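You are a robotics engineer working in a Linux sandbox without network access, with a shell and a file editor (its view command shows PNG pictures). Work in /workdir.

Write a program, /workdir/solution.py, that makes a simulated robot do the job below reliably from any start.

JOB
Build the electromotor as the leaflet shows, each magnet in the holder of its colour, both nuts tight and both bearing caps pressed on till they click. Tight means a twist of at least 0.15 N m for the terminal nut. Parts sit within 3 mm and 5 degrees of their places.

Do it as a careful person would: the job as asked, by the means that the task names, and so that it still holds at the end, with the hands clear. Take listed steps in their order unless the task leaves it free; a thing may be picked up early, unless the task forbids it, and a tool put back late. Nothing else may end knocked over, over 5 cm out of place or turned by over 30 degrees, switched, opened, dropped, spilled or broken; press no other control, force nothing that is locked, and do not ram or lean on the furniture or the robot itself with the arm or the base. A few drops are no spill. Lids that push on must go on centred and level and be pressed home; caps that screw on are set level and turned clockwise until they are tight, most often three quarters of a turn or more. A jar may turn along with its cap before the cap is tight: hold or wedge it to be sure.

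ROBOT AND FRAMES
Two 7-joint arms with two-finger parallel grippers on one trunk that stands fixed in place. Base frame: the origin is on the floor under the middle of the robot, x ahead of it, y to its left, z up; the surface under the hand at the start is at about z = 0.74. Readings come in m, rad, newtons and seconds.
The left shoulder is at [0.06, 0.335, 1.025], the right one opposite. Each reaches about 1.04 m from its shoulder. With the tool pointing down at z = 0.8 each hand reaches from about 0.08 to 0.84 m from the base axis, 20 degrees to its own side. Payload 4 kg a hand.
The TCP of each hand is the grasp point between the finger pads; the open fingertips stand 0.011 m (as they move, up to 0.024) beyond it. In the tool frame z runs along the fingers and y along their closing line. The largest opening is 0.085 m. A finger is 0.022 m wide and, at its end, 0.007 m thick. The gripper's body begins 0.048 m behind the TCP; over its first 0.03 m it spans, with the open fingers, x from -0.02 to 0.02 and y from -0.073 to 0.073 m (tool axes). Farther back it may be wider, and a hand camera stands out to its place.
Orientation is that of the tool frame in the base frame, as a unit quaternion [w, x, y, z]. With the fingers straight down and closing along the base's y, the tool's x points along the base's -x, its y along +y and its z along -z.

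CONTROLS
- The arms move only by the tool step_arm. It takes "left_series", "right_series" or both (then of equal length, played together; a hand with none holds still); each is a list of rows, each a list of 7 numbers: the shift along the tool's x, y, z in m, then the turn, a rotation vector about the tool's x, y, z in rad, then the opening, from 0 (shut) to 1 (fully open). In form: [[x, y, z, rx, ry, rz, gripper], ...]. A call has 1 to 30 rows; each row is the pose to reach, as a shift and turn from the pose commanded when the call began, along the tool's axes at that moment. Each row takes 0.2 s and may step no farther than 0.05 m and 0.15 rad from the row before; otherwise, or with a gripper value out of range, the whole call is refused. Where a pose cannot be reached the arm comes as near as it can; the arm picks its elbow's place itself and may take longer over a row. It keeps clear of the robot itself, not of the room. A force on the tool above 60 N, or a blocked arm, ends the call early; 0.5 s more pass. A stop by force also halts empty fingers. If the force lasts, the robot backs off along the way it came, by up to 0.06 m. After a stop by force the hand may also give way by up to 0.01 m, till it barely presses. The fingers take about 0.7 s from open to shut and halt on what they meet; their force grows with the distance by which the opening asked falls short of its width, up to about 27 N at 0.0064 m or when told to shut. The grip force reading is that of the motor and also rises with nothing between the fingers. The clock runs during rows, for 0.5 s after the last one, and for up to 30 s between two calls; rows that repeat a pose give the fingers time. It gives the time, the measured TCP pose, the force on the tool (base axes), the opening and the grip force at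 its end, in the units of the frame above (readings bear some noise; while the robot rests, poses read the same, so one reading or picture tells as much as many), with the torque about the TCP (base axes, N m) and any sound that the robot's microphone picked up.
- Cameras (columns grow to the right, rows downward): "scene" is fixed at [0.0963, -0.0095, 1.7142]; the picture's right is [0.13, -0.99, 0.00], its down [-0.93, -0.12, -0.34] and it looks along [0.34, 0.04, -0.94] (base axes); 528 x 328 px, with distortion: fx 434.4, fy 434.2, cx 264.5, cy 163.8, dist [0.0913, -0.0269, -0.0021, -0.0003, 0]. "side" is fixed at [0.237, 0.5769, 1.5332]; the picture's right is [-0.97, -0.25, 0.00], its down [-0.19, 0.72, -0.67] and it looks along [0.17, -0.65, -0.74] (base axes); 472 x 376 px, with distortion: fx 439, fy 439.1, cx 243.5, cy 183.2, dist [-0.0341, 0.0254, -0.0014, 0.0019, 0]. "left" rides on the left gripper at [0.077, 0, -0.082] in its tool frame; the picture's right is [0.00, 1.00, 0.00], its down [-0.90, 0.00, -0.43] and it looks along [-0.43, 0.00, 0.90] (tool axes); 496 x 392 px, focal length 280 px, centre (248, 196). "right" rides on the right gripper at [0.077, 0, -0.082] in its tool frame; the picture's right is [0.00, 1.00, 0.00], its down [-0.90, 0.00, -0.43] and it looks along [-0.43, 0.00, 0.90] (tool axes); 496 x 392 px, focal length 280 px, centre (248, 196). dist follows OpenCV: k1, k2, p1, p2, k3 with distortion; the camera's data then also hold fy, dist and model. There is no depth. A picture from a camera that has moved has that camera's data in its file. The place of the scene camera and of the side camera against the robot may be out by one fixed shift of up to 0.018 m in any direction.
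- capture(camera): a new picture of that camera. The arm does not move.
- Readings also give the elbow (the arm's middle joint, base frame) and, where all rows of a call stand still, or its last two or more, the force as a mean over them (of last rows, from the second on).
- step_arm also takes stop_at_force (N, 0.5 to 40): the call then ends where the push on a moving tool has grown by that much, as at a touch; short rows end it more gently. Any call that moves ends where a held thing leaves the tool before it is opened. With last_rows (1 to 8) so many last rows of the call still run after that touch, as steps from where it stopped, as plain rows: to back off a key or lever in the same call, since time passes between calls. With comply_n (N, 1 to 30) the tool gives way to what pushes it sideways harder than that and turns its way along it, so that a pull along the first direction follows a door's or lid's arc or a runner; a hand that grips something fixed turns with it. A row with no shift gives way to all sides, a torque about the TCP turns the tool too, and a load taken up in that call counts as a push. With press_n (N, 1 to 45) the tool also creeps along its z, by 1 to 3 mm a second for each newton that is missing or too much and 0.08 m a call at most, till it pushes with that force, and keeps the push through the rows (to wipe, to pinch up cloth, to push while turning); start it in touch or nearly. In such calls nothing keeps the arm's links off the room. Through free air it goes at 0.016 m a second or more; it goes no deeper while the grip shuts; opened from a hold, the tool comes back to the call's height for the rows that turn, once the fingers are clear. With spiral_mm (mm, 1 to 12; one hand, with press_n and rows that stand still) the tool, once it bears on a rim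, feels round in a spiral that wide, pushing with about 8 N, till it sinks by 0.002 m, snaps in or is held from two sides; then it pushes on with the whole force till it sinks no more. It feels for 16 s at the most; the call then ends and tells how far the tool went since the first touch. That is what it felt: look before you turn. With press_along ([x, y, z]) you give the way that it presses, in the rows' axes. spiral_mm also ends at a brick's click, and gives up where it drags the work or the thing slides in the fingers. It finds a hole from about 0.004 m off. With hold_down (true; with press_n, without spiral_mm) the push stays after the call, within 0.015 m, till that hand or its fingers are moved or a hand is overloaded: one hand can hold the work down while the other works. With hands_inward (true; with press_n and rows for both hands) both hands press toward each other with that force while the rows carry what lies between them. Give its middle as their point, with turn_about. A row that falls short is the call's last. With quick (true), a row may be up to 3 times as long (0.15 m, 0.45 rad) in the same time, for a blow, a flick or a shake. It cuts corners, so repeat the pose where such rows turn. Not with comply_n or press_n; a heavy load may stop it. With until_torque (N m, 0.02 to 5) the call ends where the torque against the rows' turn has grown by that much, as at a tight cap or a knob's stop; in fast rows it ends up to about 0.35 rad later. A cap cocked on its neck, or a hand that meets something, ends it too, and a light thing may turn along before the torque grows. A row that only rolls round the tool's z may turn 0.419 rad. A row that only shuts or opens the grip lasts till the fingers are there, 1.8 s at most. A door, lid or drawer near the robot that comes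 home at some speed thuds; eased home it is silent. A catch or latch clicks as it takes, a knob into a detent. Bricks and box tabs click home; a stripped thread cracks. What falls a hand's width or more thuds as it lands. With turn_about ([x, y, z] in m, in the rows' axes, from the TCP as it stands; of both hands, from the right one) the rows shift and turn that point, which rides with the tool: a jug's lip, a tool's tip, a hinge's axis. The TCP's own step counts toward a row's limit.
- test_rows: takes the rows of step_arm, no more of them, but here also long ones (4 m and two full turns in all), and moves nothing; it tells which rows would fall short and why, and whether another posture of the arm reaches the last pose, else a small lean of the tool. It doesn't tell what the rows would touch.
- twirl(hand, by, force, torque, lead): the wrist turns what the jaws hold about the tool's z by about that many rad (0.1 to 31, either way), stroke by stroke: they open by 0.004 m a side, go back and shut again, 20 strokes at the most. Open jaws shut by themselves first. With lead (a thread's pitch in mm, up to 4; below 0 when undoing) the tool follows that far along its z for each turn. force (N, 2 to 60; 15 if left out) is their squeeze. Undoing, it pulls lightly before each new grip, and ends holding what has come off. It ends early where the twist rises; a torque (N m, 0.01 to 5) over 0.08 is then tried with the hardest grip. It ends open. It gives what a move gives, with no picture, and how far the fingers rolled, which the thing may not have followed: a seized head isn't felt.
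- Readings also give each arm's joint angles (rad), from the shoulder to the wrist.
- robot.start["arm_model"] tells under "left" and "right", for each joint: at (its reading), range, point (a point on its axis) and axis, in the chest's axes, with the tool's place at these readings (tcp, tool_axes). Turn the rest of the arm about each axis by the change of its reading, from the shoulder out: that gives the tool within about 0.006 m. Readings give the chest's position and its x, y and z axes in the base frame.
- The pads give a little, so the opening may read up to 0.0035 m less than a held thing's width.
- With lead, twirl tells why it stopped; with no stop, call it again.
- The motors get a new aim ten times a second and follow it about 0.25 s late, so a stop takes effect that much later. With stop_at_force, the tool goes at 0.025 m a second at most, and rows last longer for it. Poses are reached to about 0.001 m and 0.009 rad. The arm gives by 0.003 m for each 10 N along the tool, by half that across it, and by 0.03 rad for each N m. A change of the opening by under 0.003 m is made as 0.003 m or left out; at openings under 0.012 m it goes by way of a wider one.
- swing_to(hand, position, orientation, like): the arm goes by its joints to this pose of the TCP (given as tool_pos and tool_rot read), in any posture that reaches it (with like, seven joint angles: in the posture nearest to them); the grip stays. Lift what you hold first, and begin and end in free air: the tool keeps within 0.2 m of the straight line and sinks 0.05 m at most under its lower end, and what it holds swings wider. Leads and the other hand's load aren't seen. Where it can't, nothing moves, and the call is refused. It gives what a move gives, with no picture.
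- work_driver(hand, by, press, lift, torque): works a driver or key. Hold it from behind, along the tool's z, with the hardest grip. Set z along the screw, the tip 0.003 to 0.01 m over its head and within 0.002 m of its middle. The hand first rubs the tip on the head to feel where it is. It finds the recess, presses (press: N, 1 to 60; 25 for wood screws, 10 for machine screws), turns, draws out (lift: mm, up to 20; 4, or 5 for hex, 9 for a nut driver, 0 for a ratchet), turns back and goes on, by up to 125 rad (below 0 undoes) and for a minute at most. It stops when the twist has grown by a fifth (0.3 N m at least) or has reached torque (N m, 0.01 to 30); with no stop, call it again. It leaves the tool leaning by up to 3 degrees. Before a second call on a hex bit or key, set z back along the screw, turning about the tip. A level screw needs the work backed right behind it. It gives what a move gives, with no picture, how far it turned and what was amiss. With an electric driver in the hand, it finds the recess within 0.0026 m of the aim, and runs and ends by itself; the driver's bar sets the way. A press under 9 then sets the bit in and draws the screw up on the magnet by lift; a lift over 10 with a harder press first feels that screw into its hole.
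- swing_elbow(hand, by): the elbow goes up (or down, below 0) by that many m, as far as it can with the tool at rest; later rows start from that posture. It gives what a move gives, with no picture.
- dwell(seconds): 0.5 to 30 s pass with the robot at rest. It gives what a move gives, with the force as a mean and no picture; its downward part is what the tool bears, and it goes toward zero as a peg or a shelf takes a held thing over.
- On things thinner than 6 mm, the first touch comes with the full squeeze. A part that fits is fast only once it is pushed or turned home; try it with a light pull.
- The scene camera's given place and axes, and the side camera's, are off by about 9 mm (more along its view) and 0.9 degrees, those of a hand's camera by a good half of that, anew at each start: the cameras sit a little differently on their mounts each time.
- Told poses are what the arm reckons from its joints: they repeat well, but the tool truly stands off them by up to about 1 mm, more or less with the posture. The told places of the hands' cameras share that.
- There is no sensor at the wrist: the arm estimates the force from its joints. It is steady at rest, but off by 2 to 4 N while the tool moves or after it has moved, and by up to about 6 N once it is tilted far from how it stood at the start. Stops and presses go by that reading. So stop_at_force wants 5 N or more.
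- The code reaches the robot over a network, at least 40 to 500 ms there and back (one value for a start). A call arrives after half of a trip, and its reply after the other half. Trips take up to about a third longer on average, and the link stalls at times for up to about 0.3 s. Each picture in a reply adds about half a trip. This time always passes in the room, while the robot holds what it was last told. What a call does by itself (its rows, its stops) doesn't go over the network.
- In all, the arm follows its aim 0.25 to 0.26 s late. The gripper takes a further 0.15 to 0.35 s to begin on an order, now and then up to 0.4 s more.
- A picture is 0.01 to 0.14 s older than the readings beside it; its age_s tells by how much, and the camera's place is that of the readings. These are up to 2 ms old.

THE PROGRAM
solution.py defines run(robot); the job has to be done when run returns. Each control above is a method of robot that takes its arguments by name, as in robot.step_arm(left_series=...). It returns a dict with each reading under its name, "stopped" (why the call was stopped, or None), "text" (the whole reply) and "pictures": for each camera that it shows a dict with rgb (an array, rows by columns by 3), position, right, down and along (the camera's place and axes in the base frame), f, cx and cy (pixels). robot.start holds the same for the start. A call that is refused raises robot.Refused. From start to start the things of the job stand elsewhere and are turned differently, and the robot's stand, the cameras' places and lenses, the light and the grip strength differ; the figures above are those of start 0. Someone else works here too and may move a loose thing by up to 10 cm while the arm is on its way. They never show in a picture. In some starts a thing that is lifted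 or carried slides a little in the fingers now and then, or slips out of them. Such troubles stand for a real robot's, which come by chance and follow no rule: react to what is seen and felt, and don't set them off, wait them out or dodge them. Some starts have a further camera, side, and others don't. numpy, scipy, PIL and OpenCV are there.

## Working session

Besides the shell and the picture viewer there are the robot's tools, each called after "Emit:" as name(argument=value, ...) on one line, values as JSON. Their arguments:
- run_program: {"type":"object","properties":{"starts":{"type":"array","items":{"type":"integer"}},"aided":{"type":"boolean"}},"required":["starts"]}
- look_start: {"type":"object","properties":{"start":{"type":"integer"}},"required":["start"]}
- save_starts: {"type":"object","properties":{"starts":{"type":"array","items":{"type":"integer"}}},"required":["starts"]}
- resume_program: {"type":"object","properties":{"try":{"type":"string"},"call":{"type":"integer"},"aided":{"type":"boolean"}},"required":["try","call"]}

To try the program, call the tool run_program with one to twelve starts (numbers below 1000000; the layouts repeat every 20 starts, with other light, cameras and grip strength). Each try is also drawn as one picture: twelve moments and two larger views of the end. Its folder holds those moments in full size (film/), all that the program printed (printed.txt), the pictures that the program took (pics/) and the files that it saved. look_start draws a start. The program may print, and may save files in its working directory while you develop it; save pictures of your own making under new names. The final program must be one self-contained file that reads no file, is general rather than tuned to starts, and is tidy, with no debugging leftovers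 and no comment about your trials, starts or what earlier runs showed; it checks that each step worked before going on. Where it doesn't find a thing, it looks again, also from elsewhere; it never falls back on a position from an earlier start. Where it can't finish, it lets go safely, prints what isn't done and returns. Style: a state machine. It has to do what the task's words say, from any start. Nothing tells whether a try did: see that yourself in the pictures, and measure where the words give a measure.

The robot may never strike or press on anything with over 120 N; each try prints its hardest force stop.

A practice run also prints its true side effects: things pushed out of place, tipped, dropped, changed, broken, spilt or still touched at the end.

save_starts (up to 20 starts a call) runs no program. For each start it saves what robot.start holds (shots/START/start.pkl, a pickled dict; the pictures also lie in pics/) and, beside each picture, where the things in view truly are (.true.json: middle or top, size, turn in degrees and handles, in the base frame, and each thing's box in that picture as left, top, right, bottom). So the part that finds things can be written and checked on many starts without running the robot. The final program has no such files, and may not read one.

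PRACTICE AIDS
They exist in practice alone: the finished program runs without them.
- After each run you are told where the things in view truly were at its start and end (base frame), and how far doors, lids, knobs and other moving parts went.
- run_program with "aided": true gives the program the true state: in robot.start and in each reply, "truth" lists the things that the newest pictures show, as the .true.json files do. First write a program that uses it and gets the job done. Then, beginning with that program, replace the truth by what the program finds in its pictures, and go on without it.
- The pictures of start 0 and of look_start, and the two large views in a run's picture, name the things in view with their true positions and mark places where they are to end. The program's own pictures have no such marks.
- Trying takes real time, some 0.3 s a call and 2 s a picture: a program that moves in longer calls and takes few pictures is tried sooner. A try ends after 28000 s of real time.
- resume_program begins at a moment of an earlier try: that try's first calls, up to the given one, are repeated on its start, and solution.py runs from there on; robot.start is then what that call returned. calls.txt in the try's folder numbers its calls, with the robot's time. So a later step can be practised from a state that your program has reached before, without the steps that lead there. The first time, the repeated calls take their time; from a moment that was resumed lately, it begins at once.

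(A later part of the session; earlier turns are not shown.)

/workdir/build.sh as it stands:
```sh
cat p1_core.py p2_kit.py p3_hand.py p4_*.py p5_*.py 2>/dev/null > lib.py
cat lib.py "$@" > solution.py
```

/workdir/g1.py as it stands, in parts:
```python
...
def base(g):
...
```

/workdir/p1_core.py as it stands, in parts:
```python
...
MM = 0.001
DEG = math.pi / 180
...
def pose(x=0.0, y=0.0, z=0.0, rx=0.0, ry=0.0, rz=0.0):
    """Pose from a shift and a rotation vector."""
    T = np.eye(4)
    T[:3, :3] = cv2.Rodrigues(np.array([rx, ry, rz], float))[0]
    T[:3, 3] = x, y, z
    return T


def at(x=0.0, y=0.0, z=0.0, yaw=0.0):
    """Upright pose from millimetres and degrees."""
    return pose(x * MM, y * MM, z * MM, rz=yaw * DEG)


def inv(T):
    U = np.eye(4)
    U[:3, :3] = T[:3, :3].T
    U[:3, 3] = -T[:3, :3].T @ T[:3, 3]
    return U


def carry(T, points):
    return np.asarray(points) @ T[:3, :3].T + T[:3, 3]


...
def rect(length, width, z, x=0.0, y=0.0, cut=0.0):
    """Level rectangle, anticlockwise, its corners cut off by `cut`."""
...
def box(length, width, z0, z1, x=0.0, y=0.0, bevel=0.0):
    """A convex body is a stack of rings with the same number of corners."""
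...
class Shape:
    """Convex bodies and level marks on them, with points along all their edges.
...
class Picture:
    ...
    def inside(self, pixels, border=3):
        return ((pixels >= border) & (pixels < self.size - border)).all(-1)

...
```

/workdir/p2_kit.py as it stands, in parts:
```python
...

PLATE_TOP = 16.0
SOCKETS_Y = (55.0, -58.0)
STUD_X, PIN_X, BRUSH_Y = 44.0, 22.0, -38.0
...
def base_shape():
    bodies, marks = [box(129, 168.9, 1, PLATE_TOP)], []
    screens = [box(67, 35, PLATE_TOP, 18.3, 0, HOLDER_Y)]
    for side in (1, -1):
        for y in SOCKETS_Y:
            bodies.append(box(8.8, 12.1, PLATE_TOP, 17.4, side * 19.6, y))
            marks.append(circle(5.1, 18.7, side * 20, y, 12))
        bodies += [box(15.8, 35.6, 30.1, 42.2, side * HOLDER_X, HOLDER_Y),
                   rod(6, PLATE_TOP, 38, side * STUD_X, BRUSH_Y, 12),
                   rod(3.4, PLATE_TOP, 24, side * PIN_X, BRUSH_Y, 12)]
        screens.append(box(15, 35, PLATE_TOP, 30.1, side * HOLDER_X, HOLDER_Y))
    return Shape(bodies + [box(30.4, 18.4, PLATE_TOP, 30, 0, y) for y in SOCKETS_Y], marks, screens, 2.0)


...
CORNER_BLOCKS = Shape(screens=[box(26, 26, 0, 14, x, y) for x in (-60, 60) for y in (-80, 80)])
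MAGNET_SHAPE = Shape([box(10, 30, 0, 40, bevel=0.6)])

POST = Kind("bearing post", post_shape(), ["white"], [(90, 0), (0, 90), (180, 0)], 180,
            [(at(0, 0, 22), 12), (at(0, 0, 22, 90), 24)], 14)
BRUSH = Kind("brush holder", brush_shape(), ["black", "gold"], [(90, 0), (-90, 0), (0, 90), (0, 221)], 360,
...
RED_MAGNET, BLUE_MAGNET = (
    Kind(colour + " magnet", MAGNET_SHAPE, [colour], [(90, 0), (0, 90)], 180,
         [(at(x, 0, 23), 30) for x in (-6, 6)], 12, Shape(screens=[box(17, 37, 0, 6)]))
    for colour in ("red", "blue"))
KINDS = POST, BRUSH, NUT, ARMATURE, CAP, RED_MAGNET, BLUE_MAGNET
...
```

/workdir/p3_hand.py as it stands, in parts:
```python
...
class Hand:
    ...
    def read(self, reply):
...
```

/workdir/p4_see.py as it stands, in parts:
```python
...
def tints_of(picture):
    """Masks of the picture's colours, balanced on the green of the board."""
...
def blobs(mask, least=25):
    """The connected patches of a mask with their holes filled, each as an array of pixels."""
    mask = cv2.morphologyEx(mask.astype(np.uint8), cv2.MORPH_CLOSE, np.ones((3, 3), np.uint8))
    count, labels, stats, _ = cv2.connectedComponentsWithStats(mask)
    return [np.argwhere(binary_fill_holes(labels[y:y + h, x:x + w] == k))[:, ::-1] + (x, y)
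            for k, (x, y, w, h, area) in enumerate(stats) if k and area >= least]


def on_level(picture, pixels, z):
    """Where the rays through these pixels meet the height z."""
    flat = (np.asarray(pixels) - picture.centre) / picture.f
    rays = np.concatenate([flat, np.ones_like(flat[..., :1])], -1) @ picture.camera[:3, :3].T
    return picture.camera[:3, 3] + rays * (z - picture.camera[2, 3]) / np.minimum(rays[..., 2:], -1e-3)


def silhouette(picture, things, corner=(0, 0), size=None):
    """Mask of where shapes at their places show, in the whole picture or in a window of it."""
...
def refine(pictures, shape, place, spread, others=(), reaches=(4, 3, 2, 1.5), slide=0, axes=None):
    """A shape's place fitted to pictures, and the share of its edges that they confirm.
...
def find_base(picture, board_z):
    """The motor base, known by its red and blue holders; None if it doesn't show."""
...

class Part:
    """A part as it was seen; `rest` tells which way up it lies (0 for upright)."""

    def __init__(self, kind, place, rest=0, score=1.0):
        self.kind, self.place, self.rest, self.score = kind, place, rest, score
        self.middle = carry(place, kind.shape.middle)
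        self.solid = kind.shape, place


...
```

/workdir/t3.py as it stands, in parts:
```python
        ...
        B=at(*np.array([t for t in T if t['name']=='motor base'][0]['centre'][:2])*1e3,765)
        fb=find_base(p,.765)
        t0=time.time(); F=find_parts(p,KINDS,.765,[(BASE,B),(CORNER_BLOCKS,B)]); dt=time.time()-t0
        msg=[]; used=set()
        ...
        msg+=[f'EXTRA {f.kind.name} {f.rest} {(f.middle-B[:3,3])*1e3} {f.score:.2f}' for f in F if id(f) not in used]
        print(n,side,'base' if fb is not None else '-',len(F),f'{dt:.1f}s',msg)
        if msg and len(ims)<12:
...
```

View /workdir/v/a.png

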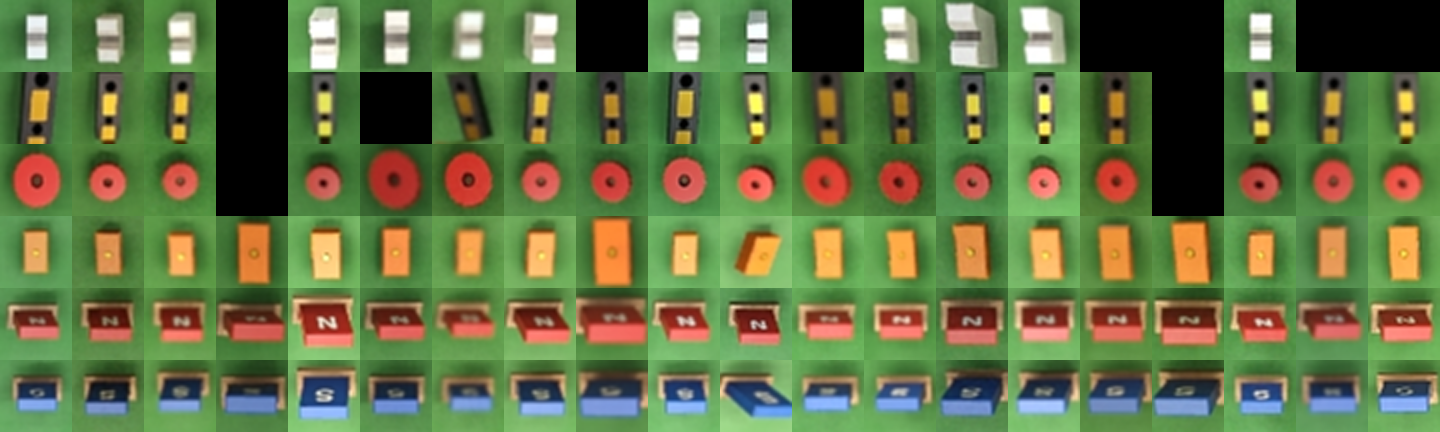

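View /workdir/v/b.png

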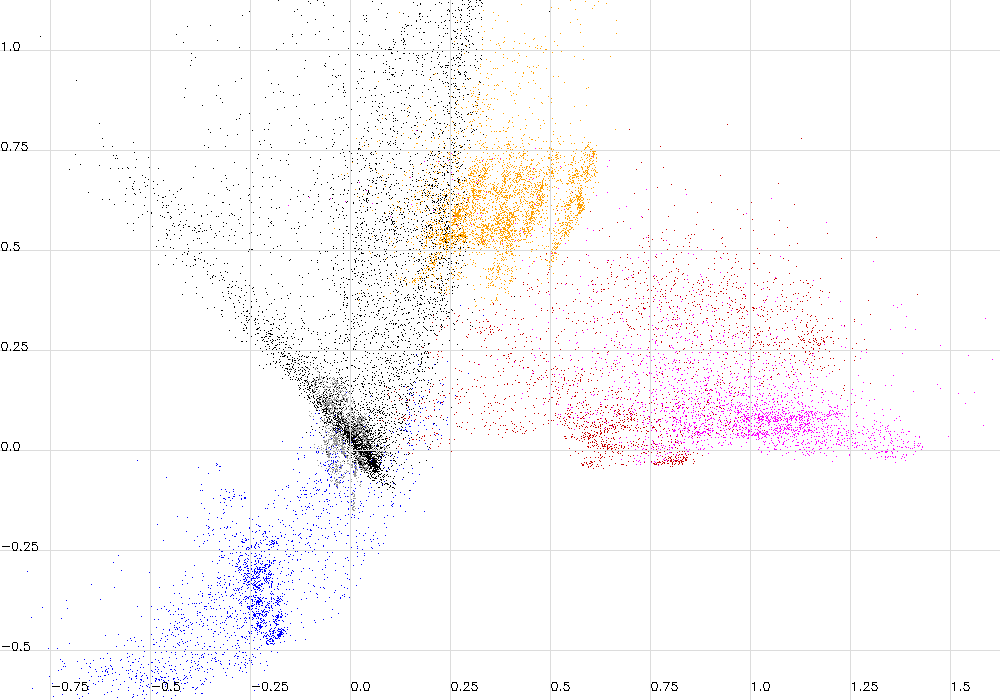

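```bash
cd /workdir && cat e4.py e5.py e6.py; for r in 006 009 011 012; do echo == $r; cut -c1-260 runs/${r}_start0/printed.txt | head -70 | tail -32; done
```

```text
def main(robot):
    L,R=Hand(robot,'left'),Hand(robot,'right'); B=at(420,35,765)
    R.asked=85
    BR=calibrate(R,B)
    print('R',repr(unpack(R.mount).round(5).tolist()),'B',repr(unpack(BR).round(5).tolist()))
    others=[(POST,BR@at(0,y,16)) for y in SOCKETS_Y]+[(BRUSH,BR@at(-30.45,BRUSH_Y,16)),(BRUSH,BR@at(30.45,BRUSH_Y,16,180))]
    seat=at(-44,BRUSH_Y,28)
    held=pick(R,NUT,BR@at(-90,-265),at(0,0,30.5,180),24,14)
    held,BR=align(R,NUT,held,BR,seat,15,others)
    R.shift(z=-18,stop_at_force=6,pace=3); report('in',R,held,BR,seat); R.look()
    R.play([np.eye(4)]*8,press_n=5); report('pressed',R,held,BR,seat); R.look()
    for k in range(3):
        r=R.read(robot.twirl(hand='right',by=4,lead=1.0,torque=0.2)); report('twirl',R,held,BR,seat); R.asked=R.opening; R.look()
    R.shift(z=50); R.look()
def main(robot):
    L,R=Hand(robot,'left'),Hand(robot,'right')
    R.mount=pose(-0.0837, 0.00077, 0.07309, 1.95971, 1.97393, 0.44576); BR=pose(0.42023, 0.03526, 0.76598, 0.00161, -0.00078, 0.00796)
    R.asked=0
    seat=BR@at(-44,BRUSH_Y,28)
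    def rep(tag): print(tag,unpack(inv(seat@at(yaw=180))@R.pose)*U,'F',R.force,'M',R.reply['right_moment'],'o',R.opening,R.reply['right_grip_force'],'t',R.reply['t'],'call',robot.n)
    a=180; total=0
    R.play([at(z=0.7)])
    for k in range(30):
        n=5; d=a-118
        r=R.play([at(0,0,-d/360*j/n,-d*j/n) for j in range(1,n+1)],until_torque=0.22); rep('fwd'); now=yaw_of(inv(seat)@R.pose)/DEG%360; total+=a-now
        if r['stopped']: break
        R.play([at()]+[at(yaw=23*j) for j in (1,2,3,4,4)],[28.5]*5+[19]); a=210
    print('total',total/360)
    R.read(robot.dwell(seconds=1)); rep('dwell'); R.look()
def main(robot):
    L,R=Hand(robot,'left'),Hand(robot,'right')
    R.mount=pose(-0.0837, 0.00077, 0.07309, 1.95971, 1.97393, 0.44576); BR=pose(0.42023, 0.03526, 0.76598, 0.00161, -0.00078, 0.00796)
    seat=BR@at(-44,BRUSH_Y,28)
    def rep(tag): print(tag,unpack(inv(seat@at(yaw=180))@R.pose)*U,'F',R.force,'M',R.reply['right_moment'],'o',R.opening,R.reply['right_grip_force'],'t',R.reply['t'],'call',robot.n)
    for tq in (0.16,0.2,0.25,0.3,0.4):
        R.asked=29; R.play([at()]); R.move(seat@at(0,0,28,200)); rep('back')
        r=R.read(robot.twirl(hand='right',by=1.0,lead=0.8,torque=tq,force=25)); rep(f'twirl {tq}'); R.asked=R.opening
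        p=robot.capture(camera='right'); print([(t['centre'],t['yaw']) for t in p['truth'] if 'nut' in t['name']])
    print(r['text']); print(r.keys())
== 006
view [ 0.02  0.1  -0.9  -0.06 -0.01  0.17] wrist 26.184171237478623 43.30769052691708 camoff [-0.06  0.38  0.02]
view [-0.18 -0.5   0.5  -0.06 -0.02  0.17] wrist 24.694480970138482 45.69912653029232 camoff [-0.06  0.36 -0.27]
view [-0.38 -0.2  -0.5   0.01 -0.14 -0.37] wrist -53.97262430132354 -47.308881200474445 camoff [0.   0.39 0.09]
view [ 0.62  0.4   0.8  -0.1   0.    0.07] wrist -49.67544083784237 -44.85172572368006 camoff [ 0.    0.45 -0.3 ]
mount [ 0.77 -9.88  5.16 -0.47 -0.34 -0.49] [ 0.23  0.05 -0.08] base [420.27  35.11 766.11   0.09  -0.04   0.46] [0.63, 0.51, 0.53, 0.54, 0.93, 0.17]
   [420.19  35.19 766.25   0.09  -0.04   0.47]
   [420.28  35.12 766.2    0.09  -0.04   0.51]
   [420.29  35.14 765.95   0.09  -0.04   0.44]
   [420.33  35.03 766.65   0.09  -0.04   0.4 ]
R [-0.0837, 0.00077, 0.07309, 1.95971, 1.97393, 0.44576] B [0.42027, 0.03511, 0.76611, 0.00161, -0.00078, 0.00796]
 hover [ 330.5  -230.19  765.61    0.09   -0.05    2.53] 0.8015873015873016
 down [ 0.97 -0.18  0.59  0.09 -0.16 -0.24] [-1.3 -0.7  1.3]
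 both [ 330.45 -230.1   765.6     0.09   -0.05    2.87] 0.7759856630824373
 shut [ 330.38 -230.05  765.6     0.09   -0.05    2.81] 0.7419354838709677 23.5 [-0.7 -1.   1.5] 26.8
 held [  -0.54    0.17  -30.89   -0.24   -0.15 -179.43]
 lift [-0.2 -1.4 -0.7] 23.5
 lifted [-1.8   0.04 -1.48  0.11 -0.4   0.04] 0.6774193548387096
 inhand [ 0.02 -0.05  0.    0.05 -0.02 -0.02] 0.6829268292682927
 base [420.12  35.12 766.05   0.09  -0.04   0.49] 0.9130434782608695 err [ 0.55 -0.92 15.35 -0.15  0.04  0.04]
 inhand [-0.01 -0.06 -0.   -0.14 -0.02 -0.04] 0.6885245901639344
 base [420.15  35.22 765.88   0.09  -0.04   0.51] 0.9056974459724951 err [ 0.4   0.05 15.32 -0.28  0.02 -0.01]
 inhand [-0.01 -0.05  0.   -0.19 -0.   -0.04] 0.680327868852459
 base [420.23  35.26 765.98   0.09  -0.04   0.49] 0.9189723320158103 err [-0.57 -0.14 14.33 -0.47  0.01 -0.04]
   [38 step_arm t=297.5] stopped in row 5 (right hand): the force on the tool changed by as much as was asked; the commanded pose now lies on the row's line, as far along as the tool got
 in [ 0.01  0.29  5.62  0.19 -0.16 -0.01] F [-1.4  0.3  1.9] M [-0.11, -0.19, -0.01] open 23.5 call 38
 pressed [ 0.01  0.29  5.62  0.19 -0.16 -0.01] F [-1.9 -0.4  6. ] M [-0.14, -0.14, -0.01] open 23.5 call 41
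   [44 twirl t=324.4] fingers rolled: 3.997 | strokes: 3
 twirl [ -0.27  -0.49   4.92   0.12   0.01 -47.92] F [-2.5 -1.1 -1.1] M [0.21, -0.23, -0.04] open 35.7 call 44
   [47 twirl t=346.6] fingers rolled: 3.997 | strokes: 3
 twirl [ -0.94  -0.17   4.52   0.37  -0.05 -96.18] F [-0.6  0.5 -0.3] M [0.0, 0.0, -0.02] open 35.7 call 47
   [50 twirl t=368.3] fingers rolled: 3.997 | strokes: 2
 twirl [  -1.3     0.35    4.62    0.19   -0.11 -143.91] F [-0.3 -1.3  2.4] M [0.21, 0.03, -0.05] open 35.1 call 50
== 009
fwd [  0.38  -0.2   36.12  -0.74  -0.11 -62.72] F [-2.  -1.7  4.9] M [0.26, -0.23, -0.08] o 23.5 26.7 t 305.4 call 2
fwd [  0.78  -0.8   35.12  -0.62  -0.35 -62.88] F [-0.2  0.5  1.3] M [0.05, 0.06, 0.0] o 23.5 17.2 t 310.9 call 4
fwd [  1.08  -0.5   34.72  -0.74  -0.11 -62.98] F [ 1.7 -0.9 -0.6] M [0.12, 0.16, 0.06] o 23.2 17.8 t 316.3 call 6
fwd [  0.88  -0.3   34.52  -0.74  -0.11 -62.72] F [0.2 0.3 2.5] M [0.01, 0.04, -0.06] o 23.2 17.4 t 322.2 call 8
fwd [  0.99  -0.1   34.02  -0.5   -0.23 -62.72] F [-2.5 -1.8 -0.3] M [0.24, -0.27, -0.07] o 22.9 17.6 t 327.7 call 10
fwd [  0.79   0.11  33.82  -0.38  -0.23 -62.88] F [-0.9 -1.6 -0.6] M [-0.12, -0.23, -0.13] o 22.9 15.6 t 333.7 call 12
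fwd [  0.99  -0.1   33.62  -0.62  -0.23 -62.47] F [-2.8 -2.2 -0.3] M [0.24, -0.08, 0.01] o 22.9 17.9 t 340.4 call 14
fwd [  1.28  -0.5   33.32  -0.5   -0.23 -62.62] F [-4.3 -2.1  0.4] M [0.42, -0.19, -0.13] o 22.9 15.7 t 346.4 call 16
fwd [  0.78  -0.59  32.92  -0.74  -0.23 -62.72] F [ 0.7 -3.6 -0.2] M [0.42, 0.13, -0.03] o 22.9 17.1 t 352.5 call 18
fwd [  0.88  -0.29  32.92  -0.62  -0.11 -62.72] F [ 0.3 -0.9 -0.5] M [0.09, 0.11, 0.01] o 22.9 17.5 t 358.2 call 20
fwd [  1.18  -0.5   32.52  -0.74  -0.23 -62.72] F [-1.2 -2.2  1.5] M [0.19, -0.11, 0.03] o 22.9 17.5 t 363.8 call 22
fwd [  1.38  -0.4   32.32  -0.38  -0.23 -62.72] F [-4.1 -1.1  0.3] M [0.05, -0.31, -0.09] o 22.9 17.7 t 369.3 call 24
fwd [  0.99   0.21  31.82  -0.86  -0.35 -62.31] F [-0.6 -0.8  0.3] M [0.08, 0.02, -0.05] o 22.9 17.4 t 375.6 call 26
fwd [  0.98  -0.69  31.52  -0.62  -0.11 -62.72] F [-1.3 -3.5  0.3] M [0.42, -0.08, -0.12] o 22.9 17.3 t 380.9 call 28
fwd [  0.09  -0.09  31.22  -0.5   -0.35 -62.56] F [-3.5 -0.5  0.8] M [0.07, -0.13, -0.04] o 22.9 16.8 t 387.3 call 30
fwd [  0.69   0.61  30.82  -0.38  -0.23 -62.98] F [ 0.3 -2.   0. ] M [-0.03, -0.02, -0.09] o 22.9 17.4 t 393.3 call 32
fwd [  0.89   0.01  30.82  -0.38  -0.23 -62.98] F [-1.8 -4.3 -1.1] M [0.43, -0.16, -0.04] o 22.9 17.7 t 399.0 call 34
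fwd [  0.79   0.01  30.32  -0.38  -0.23 -62.88] F [-0.6 -1.8 -1. ] M [0.08, -0.22, -0.16] o 22.9 17.5 t 404.5 call 36
fwd [  0.99   0.11  30.02  -0.62  -0.35 -62.88] F [-0.4 -2.5 -1.1] M [0.16, -0.24, -0.05] o 22.9 17.4 t 410.2 call 38
fwd [  1.19  -0.39  29.72  -0.5   -0.23 -62.88] F [-1.9 -1.7  0.5] M [0.15, -0.07, -0.08] o 22.9 16.2 t 416.2 call 40
fwd [  0.69   0.11  29.62  -0.5   -0.35 -62.72] F [-2.9 -1.7  0.8] M [0.27, -0.38, -0.09] o 22.9 17.5 t 421.7 call 42
fwd [  0.79  -0.39  28.82  -0.5   -0.23 -62.72] F [-2.2 -4.1  3.4] M [0.14, -0.26, -0.07] o 22.9 17.4 t 427.2 call 44
fwd [  0.99  -0.29  28.62  -0.38  -0.35 -62.72] F [-2.7 -2.2 -0.7] M [0.21, -0.25, -0.12] o 22.9 18.1 t 432.6 call 46
fwd [  0.79  -0.39  28.12  -0.5   -0.11 -62.88] F [ 0.5 -2.1  0.2] M [0.32, 0.0, -0.01] o 22.9 17.7 t 438.4 call 48
fwd [  0.69  -0.39  28.62  -0.62  -0.35 -62.62] F [-1.7 -0.7 -0.5] M [0.19, -0.33, -0.2] o 23.2 14.5 t 444.9 call 50
fwd [  0.68  -0.69  28.42  -0.37   0.01 -62.56] F [-1.1 -1.2  0.5] M [0.19, -0.06, 0.08] o 23.2 16.1 t 451.4 call 52
fwd [  0.59  -0.38  28.22  -0.62  -0.35 -62.72] F [-2.5 -1.9  0.8] M [-0.15, -0.12, 0.04] o 23.2 15.4 t 458.0 call 54
fwd [  0.89  -0.29  27.92  -0.62  -0.23 -62.47] F [-3.6 -1.4  2.9] M [0.17, -0.26, -0.09] o 23.2 15.5 t 464.2 call 56
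   [58 step_arm t=469.8] stopped in row 3 (right hand): the torque grew by the amount asked; the commanded pose is now the measured one
fwd [  0.49  -0.28  27.52  -0.48  -0.37 -16.09] F [-0.2  0.  -0.2] M [0.05, 0.09, -0.08] o 23.2 15.3 t 469.8 call 58
total 7.256719965758777
dwell [  0.49  -0.28  27.52  -0.48  -0.26 -15.97] F [ 0.6 -0.4  0. ] M [-0.02, 0.15, -0.02] o 23.2 15.0 t 471.7 call 59
== 011
back [-0.21 -0.18 28.02 -0.03 -0.06 20.17] F [-2.  -0.4 -0.1] M [0.04, -0.38, 0.02] o 29.3 0.1 t 520.0 call 14
   [15 twirl t=532.0] fingers rolled: 0.035 | strokes: 2 | stopped: the twist at the wrist rose to the torque asked for
twirl 0.3 [-0.01 -0.48 28.21 -0.03 -0.17 11.72] F [ 0.6 -0.9 -1.6] M [0.24, 0.06, 0.0] o 35.1 0.1 t 532.0 call 15
[([0.376, -0.003, 0.8], -120.0), ([0.395, -0.23, 0.772], -90.0)]
back [-0.61  0.23 28.02 -0.03 -0.18 19.83] F [-1.9 -1.4  1.5] M [0.1, -0.24, -0.06] o 29.3 0.0 t 535.6 call 18
   [19 twirl t=543.5] fingers rolled: 0.995 | strokes: 1
twirl 0.4 [  0.09   0.12  28.12  -0.25   0.22 -36.93] F [ 0.3 -0.7 -1.6] M [0.15, 0.03, -0.19] o 35.7 0.0 t 543.5 call 19
[([0.376, -0.003, 0.8], -121.0), ([0.395, -0.23, 0.772], -90.0)]
t: 543.5
left_tool_pos: [0.4005, 0.2944, 0.986]
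left_tool_rot: [-0.002, 1.0, -0.002, 0.003]
left_force: [0.0, -0.3, 0.1]
left_mean force: [0.07, -0.26, -0.04]
left_moment: [0.01, 0.01, 0.05]
left_opening: 0.0853
left_grip_force: 0.1
left_joint angles: [0.422, 0.147, 0.367, 1.913, -0.056, 1.087, -0.03]
left_elbow: [0.121, 0.3091, 1.4413]
right_tool_pos: [0.3764, -0.0033, 0.822]
right_tool_rot: [-0.003, 0.95, -0.313, 0.002]
right_force: [0.3, -0.7, -1.6]
right_mean force: [-0.09, -0.74, -1.41]
right_moment: [0.15, 0.03, -0.19]
right_opening: 0.0357
right_grip_force: 0.0
right_joint angles: [1.021, 0.632, 0.328, 1.806, -0.284, 0.742, -1.178]
right_elbow: [0.1961, -0.1191, 1.363]
chest position: [0.0002, -0.0001, 1.0248]
chest axes: [[1.0, 0.0, 0.0], [0.0, 1.0, 0.0], [0.0, 0.0, 1.0]]
fingers rolled: 0.995
strokes: 1
dict_keys(['stopped', 'text', 't', 'left_tool_pos', 'left_tool_rot', 'left_force', 'left_mean force', 'left_moment', 'left_opening', 'left_grip_force', 'left_joint angles', 'left_elbow', 'right_tool_pos', 'right_tool_rot', 'right_force', 'right_mean force', 'r
== 012
 placed [ 0.38  1.09  1.12 -0.16  0.61 -0.39] 0.7841726618705036 0.8611111111111112 call 39
view [-0.37 -0.05  0.02  0.06 -0.02  0.13] wrist 47.326313877805994 49.341894685868745 camoff [-1.14 -0.84 -0.95]
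view [ 0.3   0.17  0.27  0.08 -0.04  0.11] wrist 50.42028597151244 52.27013816540105 camoff [-1.04 -0.81 -0.72]
view [-0.6   0.41 -0.18  0.31  0.04 -0.58] wrist -26.98631215066177 -41.0337394750597 camoff [-1.18 -0.57 -0.71]
view [ 0.74 -0.87  0.19 -0.02  0.26  0.41] wrist -28.87707287459349 -38.64376278665499 camoff [-0.87 -0.83 -0.6 ]
mount [-1.09  2.84 -6.02 -0.6   0.2  -0.24] [-0.08  0.21  0.05] base [420.4   35.65 766.41   0.03   0.11  -0.05] [0.56, 0.42, 0.46, 0.5, 0.91, 0.67]
   [420.28  35.71 766.54   0.03   0.11  -0.04]
   [420.35  35.49 766.59   0.03   0.11  -0.04]
   [420.57  35.68 766.45   0.03   0.11  -0.02]
   [420.17  35.78 766.51   0.03   0.11  -0.11]
L [-0.07703, -0.00109, 0.08866, 1.96436, 1.97432, 0.45893] B [0.4204, 0.03565, 0.76641, 0.00049, 0.00185, -0.00082]
 hover [409.89 205.45 766.51   0.03   0.11  -0.21] 0.02040816326530612
 down [ 0.26  0.44 -0.12 -0.27  0.19  0.05] [ 0.2 -0.1  0.5]
 both [409.85 205.38 766.47   0.03   0.11  -0.32] 0.01020408163265306
 shut [409.82 205.42 766.47   0.03   0.11  -0.34] 0.0 0.0 [0.  0.  0.5] 22.4
 held [ -0.26  -0.13 -27.23   0.46   0.03 -90.16]
 lift [-0.5 -1.1  0.2] 0.0
 lifted [-0.76 -0.01 -0.    0.01 -0.29 -0.01] 0.0
 inhand [ 0.48 -0.17  0.    0.06 -0.02  0.07] 0.4
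 base [420.54  35.49 766.46   0.03   0.11  -0.14] 0.8345588235294118 err [ 0.57  0.47 13.28  0.22  0.04 -0.09]
 inhand [ 0.21 -0.8   0.    0.29  0.02 -0.01] 0.4864864864864865
 base [420.43  35.58 766.35   0.03   0.11  -0.19] 0.828996282527881 err [ 0.79 -0.93 13.11  0.03  0.01  0.45]
 inhand [ 0.59  0.29  0.   -0.12  0.01  0.03] 0.40540540540540543
 base [420.34  35.55 766.44   0.03   0.11  -0.2 ] 0.8395522388059702 err [ 0.23  0.17 13.21 -0.11  0.02 -0.01]
   [81 step_arm t=663.9] stopped in row 5 (left hand): the force on the tool changed by as much as was asked; the commanded pose now lies on the row's line, as far along as the tool got
 in [-0.06 -0.29  3.4  -0.01  0.05 -0.03] F [-0.4 -0.2  0.6] M [0.01, 0.0, 0.13] open 0.0 call 81
 pressed 6 [ 0.04 -0.29  3.3  -0.01  0.05 -0.03] F [-1.6  0.8  5.9] M [0.06, 0.03, 0.12] open 0.0 call 84
 pressed 10 [ 0.04 -0.39  3.3  -0.01  0.05 -0.03] F [-2.6  1.6 10.3] M [0.07, 0.07, 0.12] open 0.0 call 85
 pressed 15 [ 0.04 -0.39  3.2  -0.01  0.05 -0.03] F [-4.   2.5 16.3] M [0.12, 0.12, 0.12] open 0.0 call 86
 pressed 20 [ 0.07 -0.43  3.11 -0.09 -0.03 -0.03] F [-4.8  3.2 20.4] M [0.14, 0.17, 0.13] open 0.0 call 87
 pressed 26 [ 0.11 -0.56  2.91 -0.17 -0.11 -0.03] F [-6.1  2.9 25.8] M [0.16, 0.18, 0.1] open 0.0 call 88
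 placed [-0.11 -0.22 -0.16  0.15  0.39 -0.47] 0.30612244897959184 0.6254826254826255 call 94
```

```bash
cd /workdir && python3 - <<'EOF'
import re
s=open('p4_see.py').read()
i=s.index('class Part:')
s=s[:i]+'''def floor_under(base, point):
    """The height of the plate, the board or the table, whichever lies under a point."""
    x, y, _ = carry(inv(base), point) / MM
    level = -BOARD_THICKNESS
    if abs(x - BOARD_MIDDLE[0]) < BOARD_SIZE[0] / 2 and abs(y - BOARD_MIDDLE[1]) < BOARD_SIZE[1] / 2:
        level = PLATE_TOP if abs(x) < PLATE_SIZE[0] / 2 and abs(y) < PLATE_SIZE[1] / 2 else 0
    return carry(base, np.array([x, y, level]) * MM)[2]


class Part:
    """A part as it was seen; `rest` tells which way up it lies (0 for upright)."""

    def __init__(self, kind, place, rest=0, score=1.0):
        self.kind, self.place, self.rest, self.score = kind, place, rest, score
        self.middle = carry(place, kind.shape.middle)
        self.solid = kind.shape, place


def match_blob(picture, blob, kind, floor, others):
    """The part of a kind, lying at the height `floor`, that best explains a blob; or None."""
    shape, centre = kind.shape, blob.mean(0)
    corner = blob.min(0) - 12
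    size = blob.max(0) + 12 - corner
    target = np.zeros(size[::-1], bool)
    target[tuple((blob - corner).T[::-1])] = True
    reach = picture.f * shape.radius / np.linalg.norm(on_level(picture, centre, floor) - picture.camera[:3, 3])
    if not 0.5 < np.linalg.norm(blob - centre, axis=1).max() / reach < 2.2:
        return None

    def overlap(place):
        mask = silhouette(picture, [(shape, place)], corner, size)
        return (mask & target).sum() / (mask | target).sum(), mask

    guesses = []
    for rest, lying in enumerate(kind.rests):
        height = floor + carry(lying, shape.middle)[2]
        spot = on_level(picture, centre, height)
        for yaw in range(0, 360 if rest else kind.twin, 15):
            place = pose(*spot[:2], floor, rz=yaw * DEG) @ lying
            mask = overlap(place)[1]
            if mask.any():
                place = pose(*spot - on_level(picture, np.argwhere(mask).mean(0)[::-1] + corner, height)) @ place
                guesses.append((overlap(place)[0], rest, place))
    guesses.sort(key=lambda guess: -guess[0])
    best = None
    for share, rest, place in guesses[:4] + [guess for guess in guesses[4:] if guess[1] == 0][:2]:
        if share > 0.45:
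            place, support = refine([picture], shape, place, (2, 2, 0, 0, 0, 8), others, (3, 2, 1.5))
            score = support * overlap(place)[0] * (0.85 if rest else 1)
            if score > (best.score if best else 0.3):
                best = Part(kind, place, rest, score)
    return best


def find_parts(picture, kinds, base, known):
    """The parts that show whole in a picture, apart from the known things."""
    tints = tints_of(picture)
    free = ~silhouette(picture, [*picture.fingers, *known])
    found = []
    for kind in kinds:
        core = np.any([tints[tint] for tint in kind.tints], 0) & free
        rim = cv2.dilate(core.astype(np.uint8), np.ones((3, 3), np.uint8)) > 0
        for blob in blobs(rim & free & ~tints["green"], 60):
            spot = on_level(picture, blob.mean(0), base[2, 3] + 10 * MM)
            if picture.inside(blob, 1).all() and carry(inv(base), spot)[0] < LEAFLET_X * MM + 10 * MM:
                part = match_blob(picture, blob, kind, floor_under(base, spot), known)
                if part:
                    found.append((part.score * len(blob), part, blob))
    parts = []
    for _, part, blob in sorted(found, key=lambda entry: -entry[0]):
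        if silhouette(picture, [other.solid for other in parts])[blob[:, 1], blob[:, 0]].mean() < 0.3:
            parts.append(part)
    return parts
'''
open('p4_see.py','w').write(s)
s=open('p2_kit.py').read()
s=s.replace('PLATE_TOP = 16.0\n','''PLATE_SIZE, PLATE_TOP = (129.0, 168.9), 16.0
BOARD_SIZE, BOARD_MIDDLE, BOARD_THICKNESS = (290.0, 600.0), (5.0, -10.0), 25.0
LEAFLET_X = 160.0
''').replace('box(129, 168.9, 1, PLATE_TOP)','box(*PLATE_SIZE, 1, PLATE_TOP)')
s=s.replace('MAGNET_SHAPE =','''LEAFLET = Shape(screens=[np.array([rect(200, 1000, -BOARD_THICKNESS, LEAFLET_X + 100), rect(10, 1000, 245, LEAFLET_X + 100)])])
MAGNET_SHAPE =''')
s=s.replace('[(90, 0), (0, 90), (180, 0)], 180,\n            [(at(0, 0, 22), 12)','[(90, 0), (0, 90)], 180,\n            [(at(0, 0, 22), 12)')
open('p2_kit.py','w').write(s)
s=open('t3.py').read()
s=s.replace('find_parts(p,KINDS,.765,','find_parts(p,KINDS,B,').replace("        fb=find_base(p,.765)\n","").replace("print(n,side,'base' if fb is not None else '-',len(F),f'{dt:.1f}s',msg)","msg and print(n,side,len(F),f'{dt:.1f}s',msg)")
open('t3.py','w').write(s)
EOF
sh build.sh && python3 t3.py
```

```text
0 left 8 0.9s ['EXTRA terminal nut 1 [  92.08 -149.02   11.6 ] 0.41']
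1 left 7 0.9s ['EXTRA terminal nut 1 [  93.5  -154.35   11.6 ] 0.40']
2 left 7 0.8s ['EXTRA terminal nut 1 [  95.53 -154.87   11.6 ] 0.35']
5 left 7 0.7s ['EXTRA terminal nut 1 [  94.88 -149.57   11.6 ] 0.47']
6 left 10 1.2s ['EXTRA bearing cap 0 [  97.   -195.42    7.  ] 0.48', 'EXTRA terminal nut 1 [  94.73 -147.11   11.6 ] 0.36']
6 right 3 0.6s ['EXTRA bearing cap 1 [ -21.27 -147.97    8.5 ] 0.44']
9 left 8 0.8s ['EXTRA terminal nut 1 [  98.27 -151.99   11.6 ] 0.31']
10 left 8 0.8s ['POSE red magnet rest 0 yaw -9 s 0.83', 'EXTRA terminal nut 1 [  98.21 -151.66   11.6 ] 0.36']
14 left 6 0.7s ['POSE red magnet rest 0 yaw -10 s 0.51']
16 right 4 0.6s ['EXTRA bearing cap 2 [ -24.88 -204.15   14.6 ] 0.36', 'EXTRA bearing cap 2 [  -7.58 -203.16   14.6 ] 0.35']
17 left 8 0.8s ['EXTRA terminal nut 1 [  97.01 -150.68   11.6 ] 0.36']
18 left 7 0.8s ['EXTRA terminal nut 1 [  95.44 -153.11   11.6 ] 0.42']
bearing post [0.64 0.73 0.82 0.97]
red magnet [0.51 0.73 0.8  0.95]
blue magnet [0.72 0.74 0.81 0.89]
brush holder [0.36 0.54 0.72 0.84]
bearing cap [0.55 0.67 0.8  0.94]
armature [0.41 0.44 0.55 0.63]
terminal nut [0.62 0.68 0.78 0.96]
```

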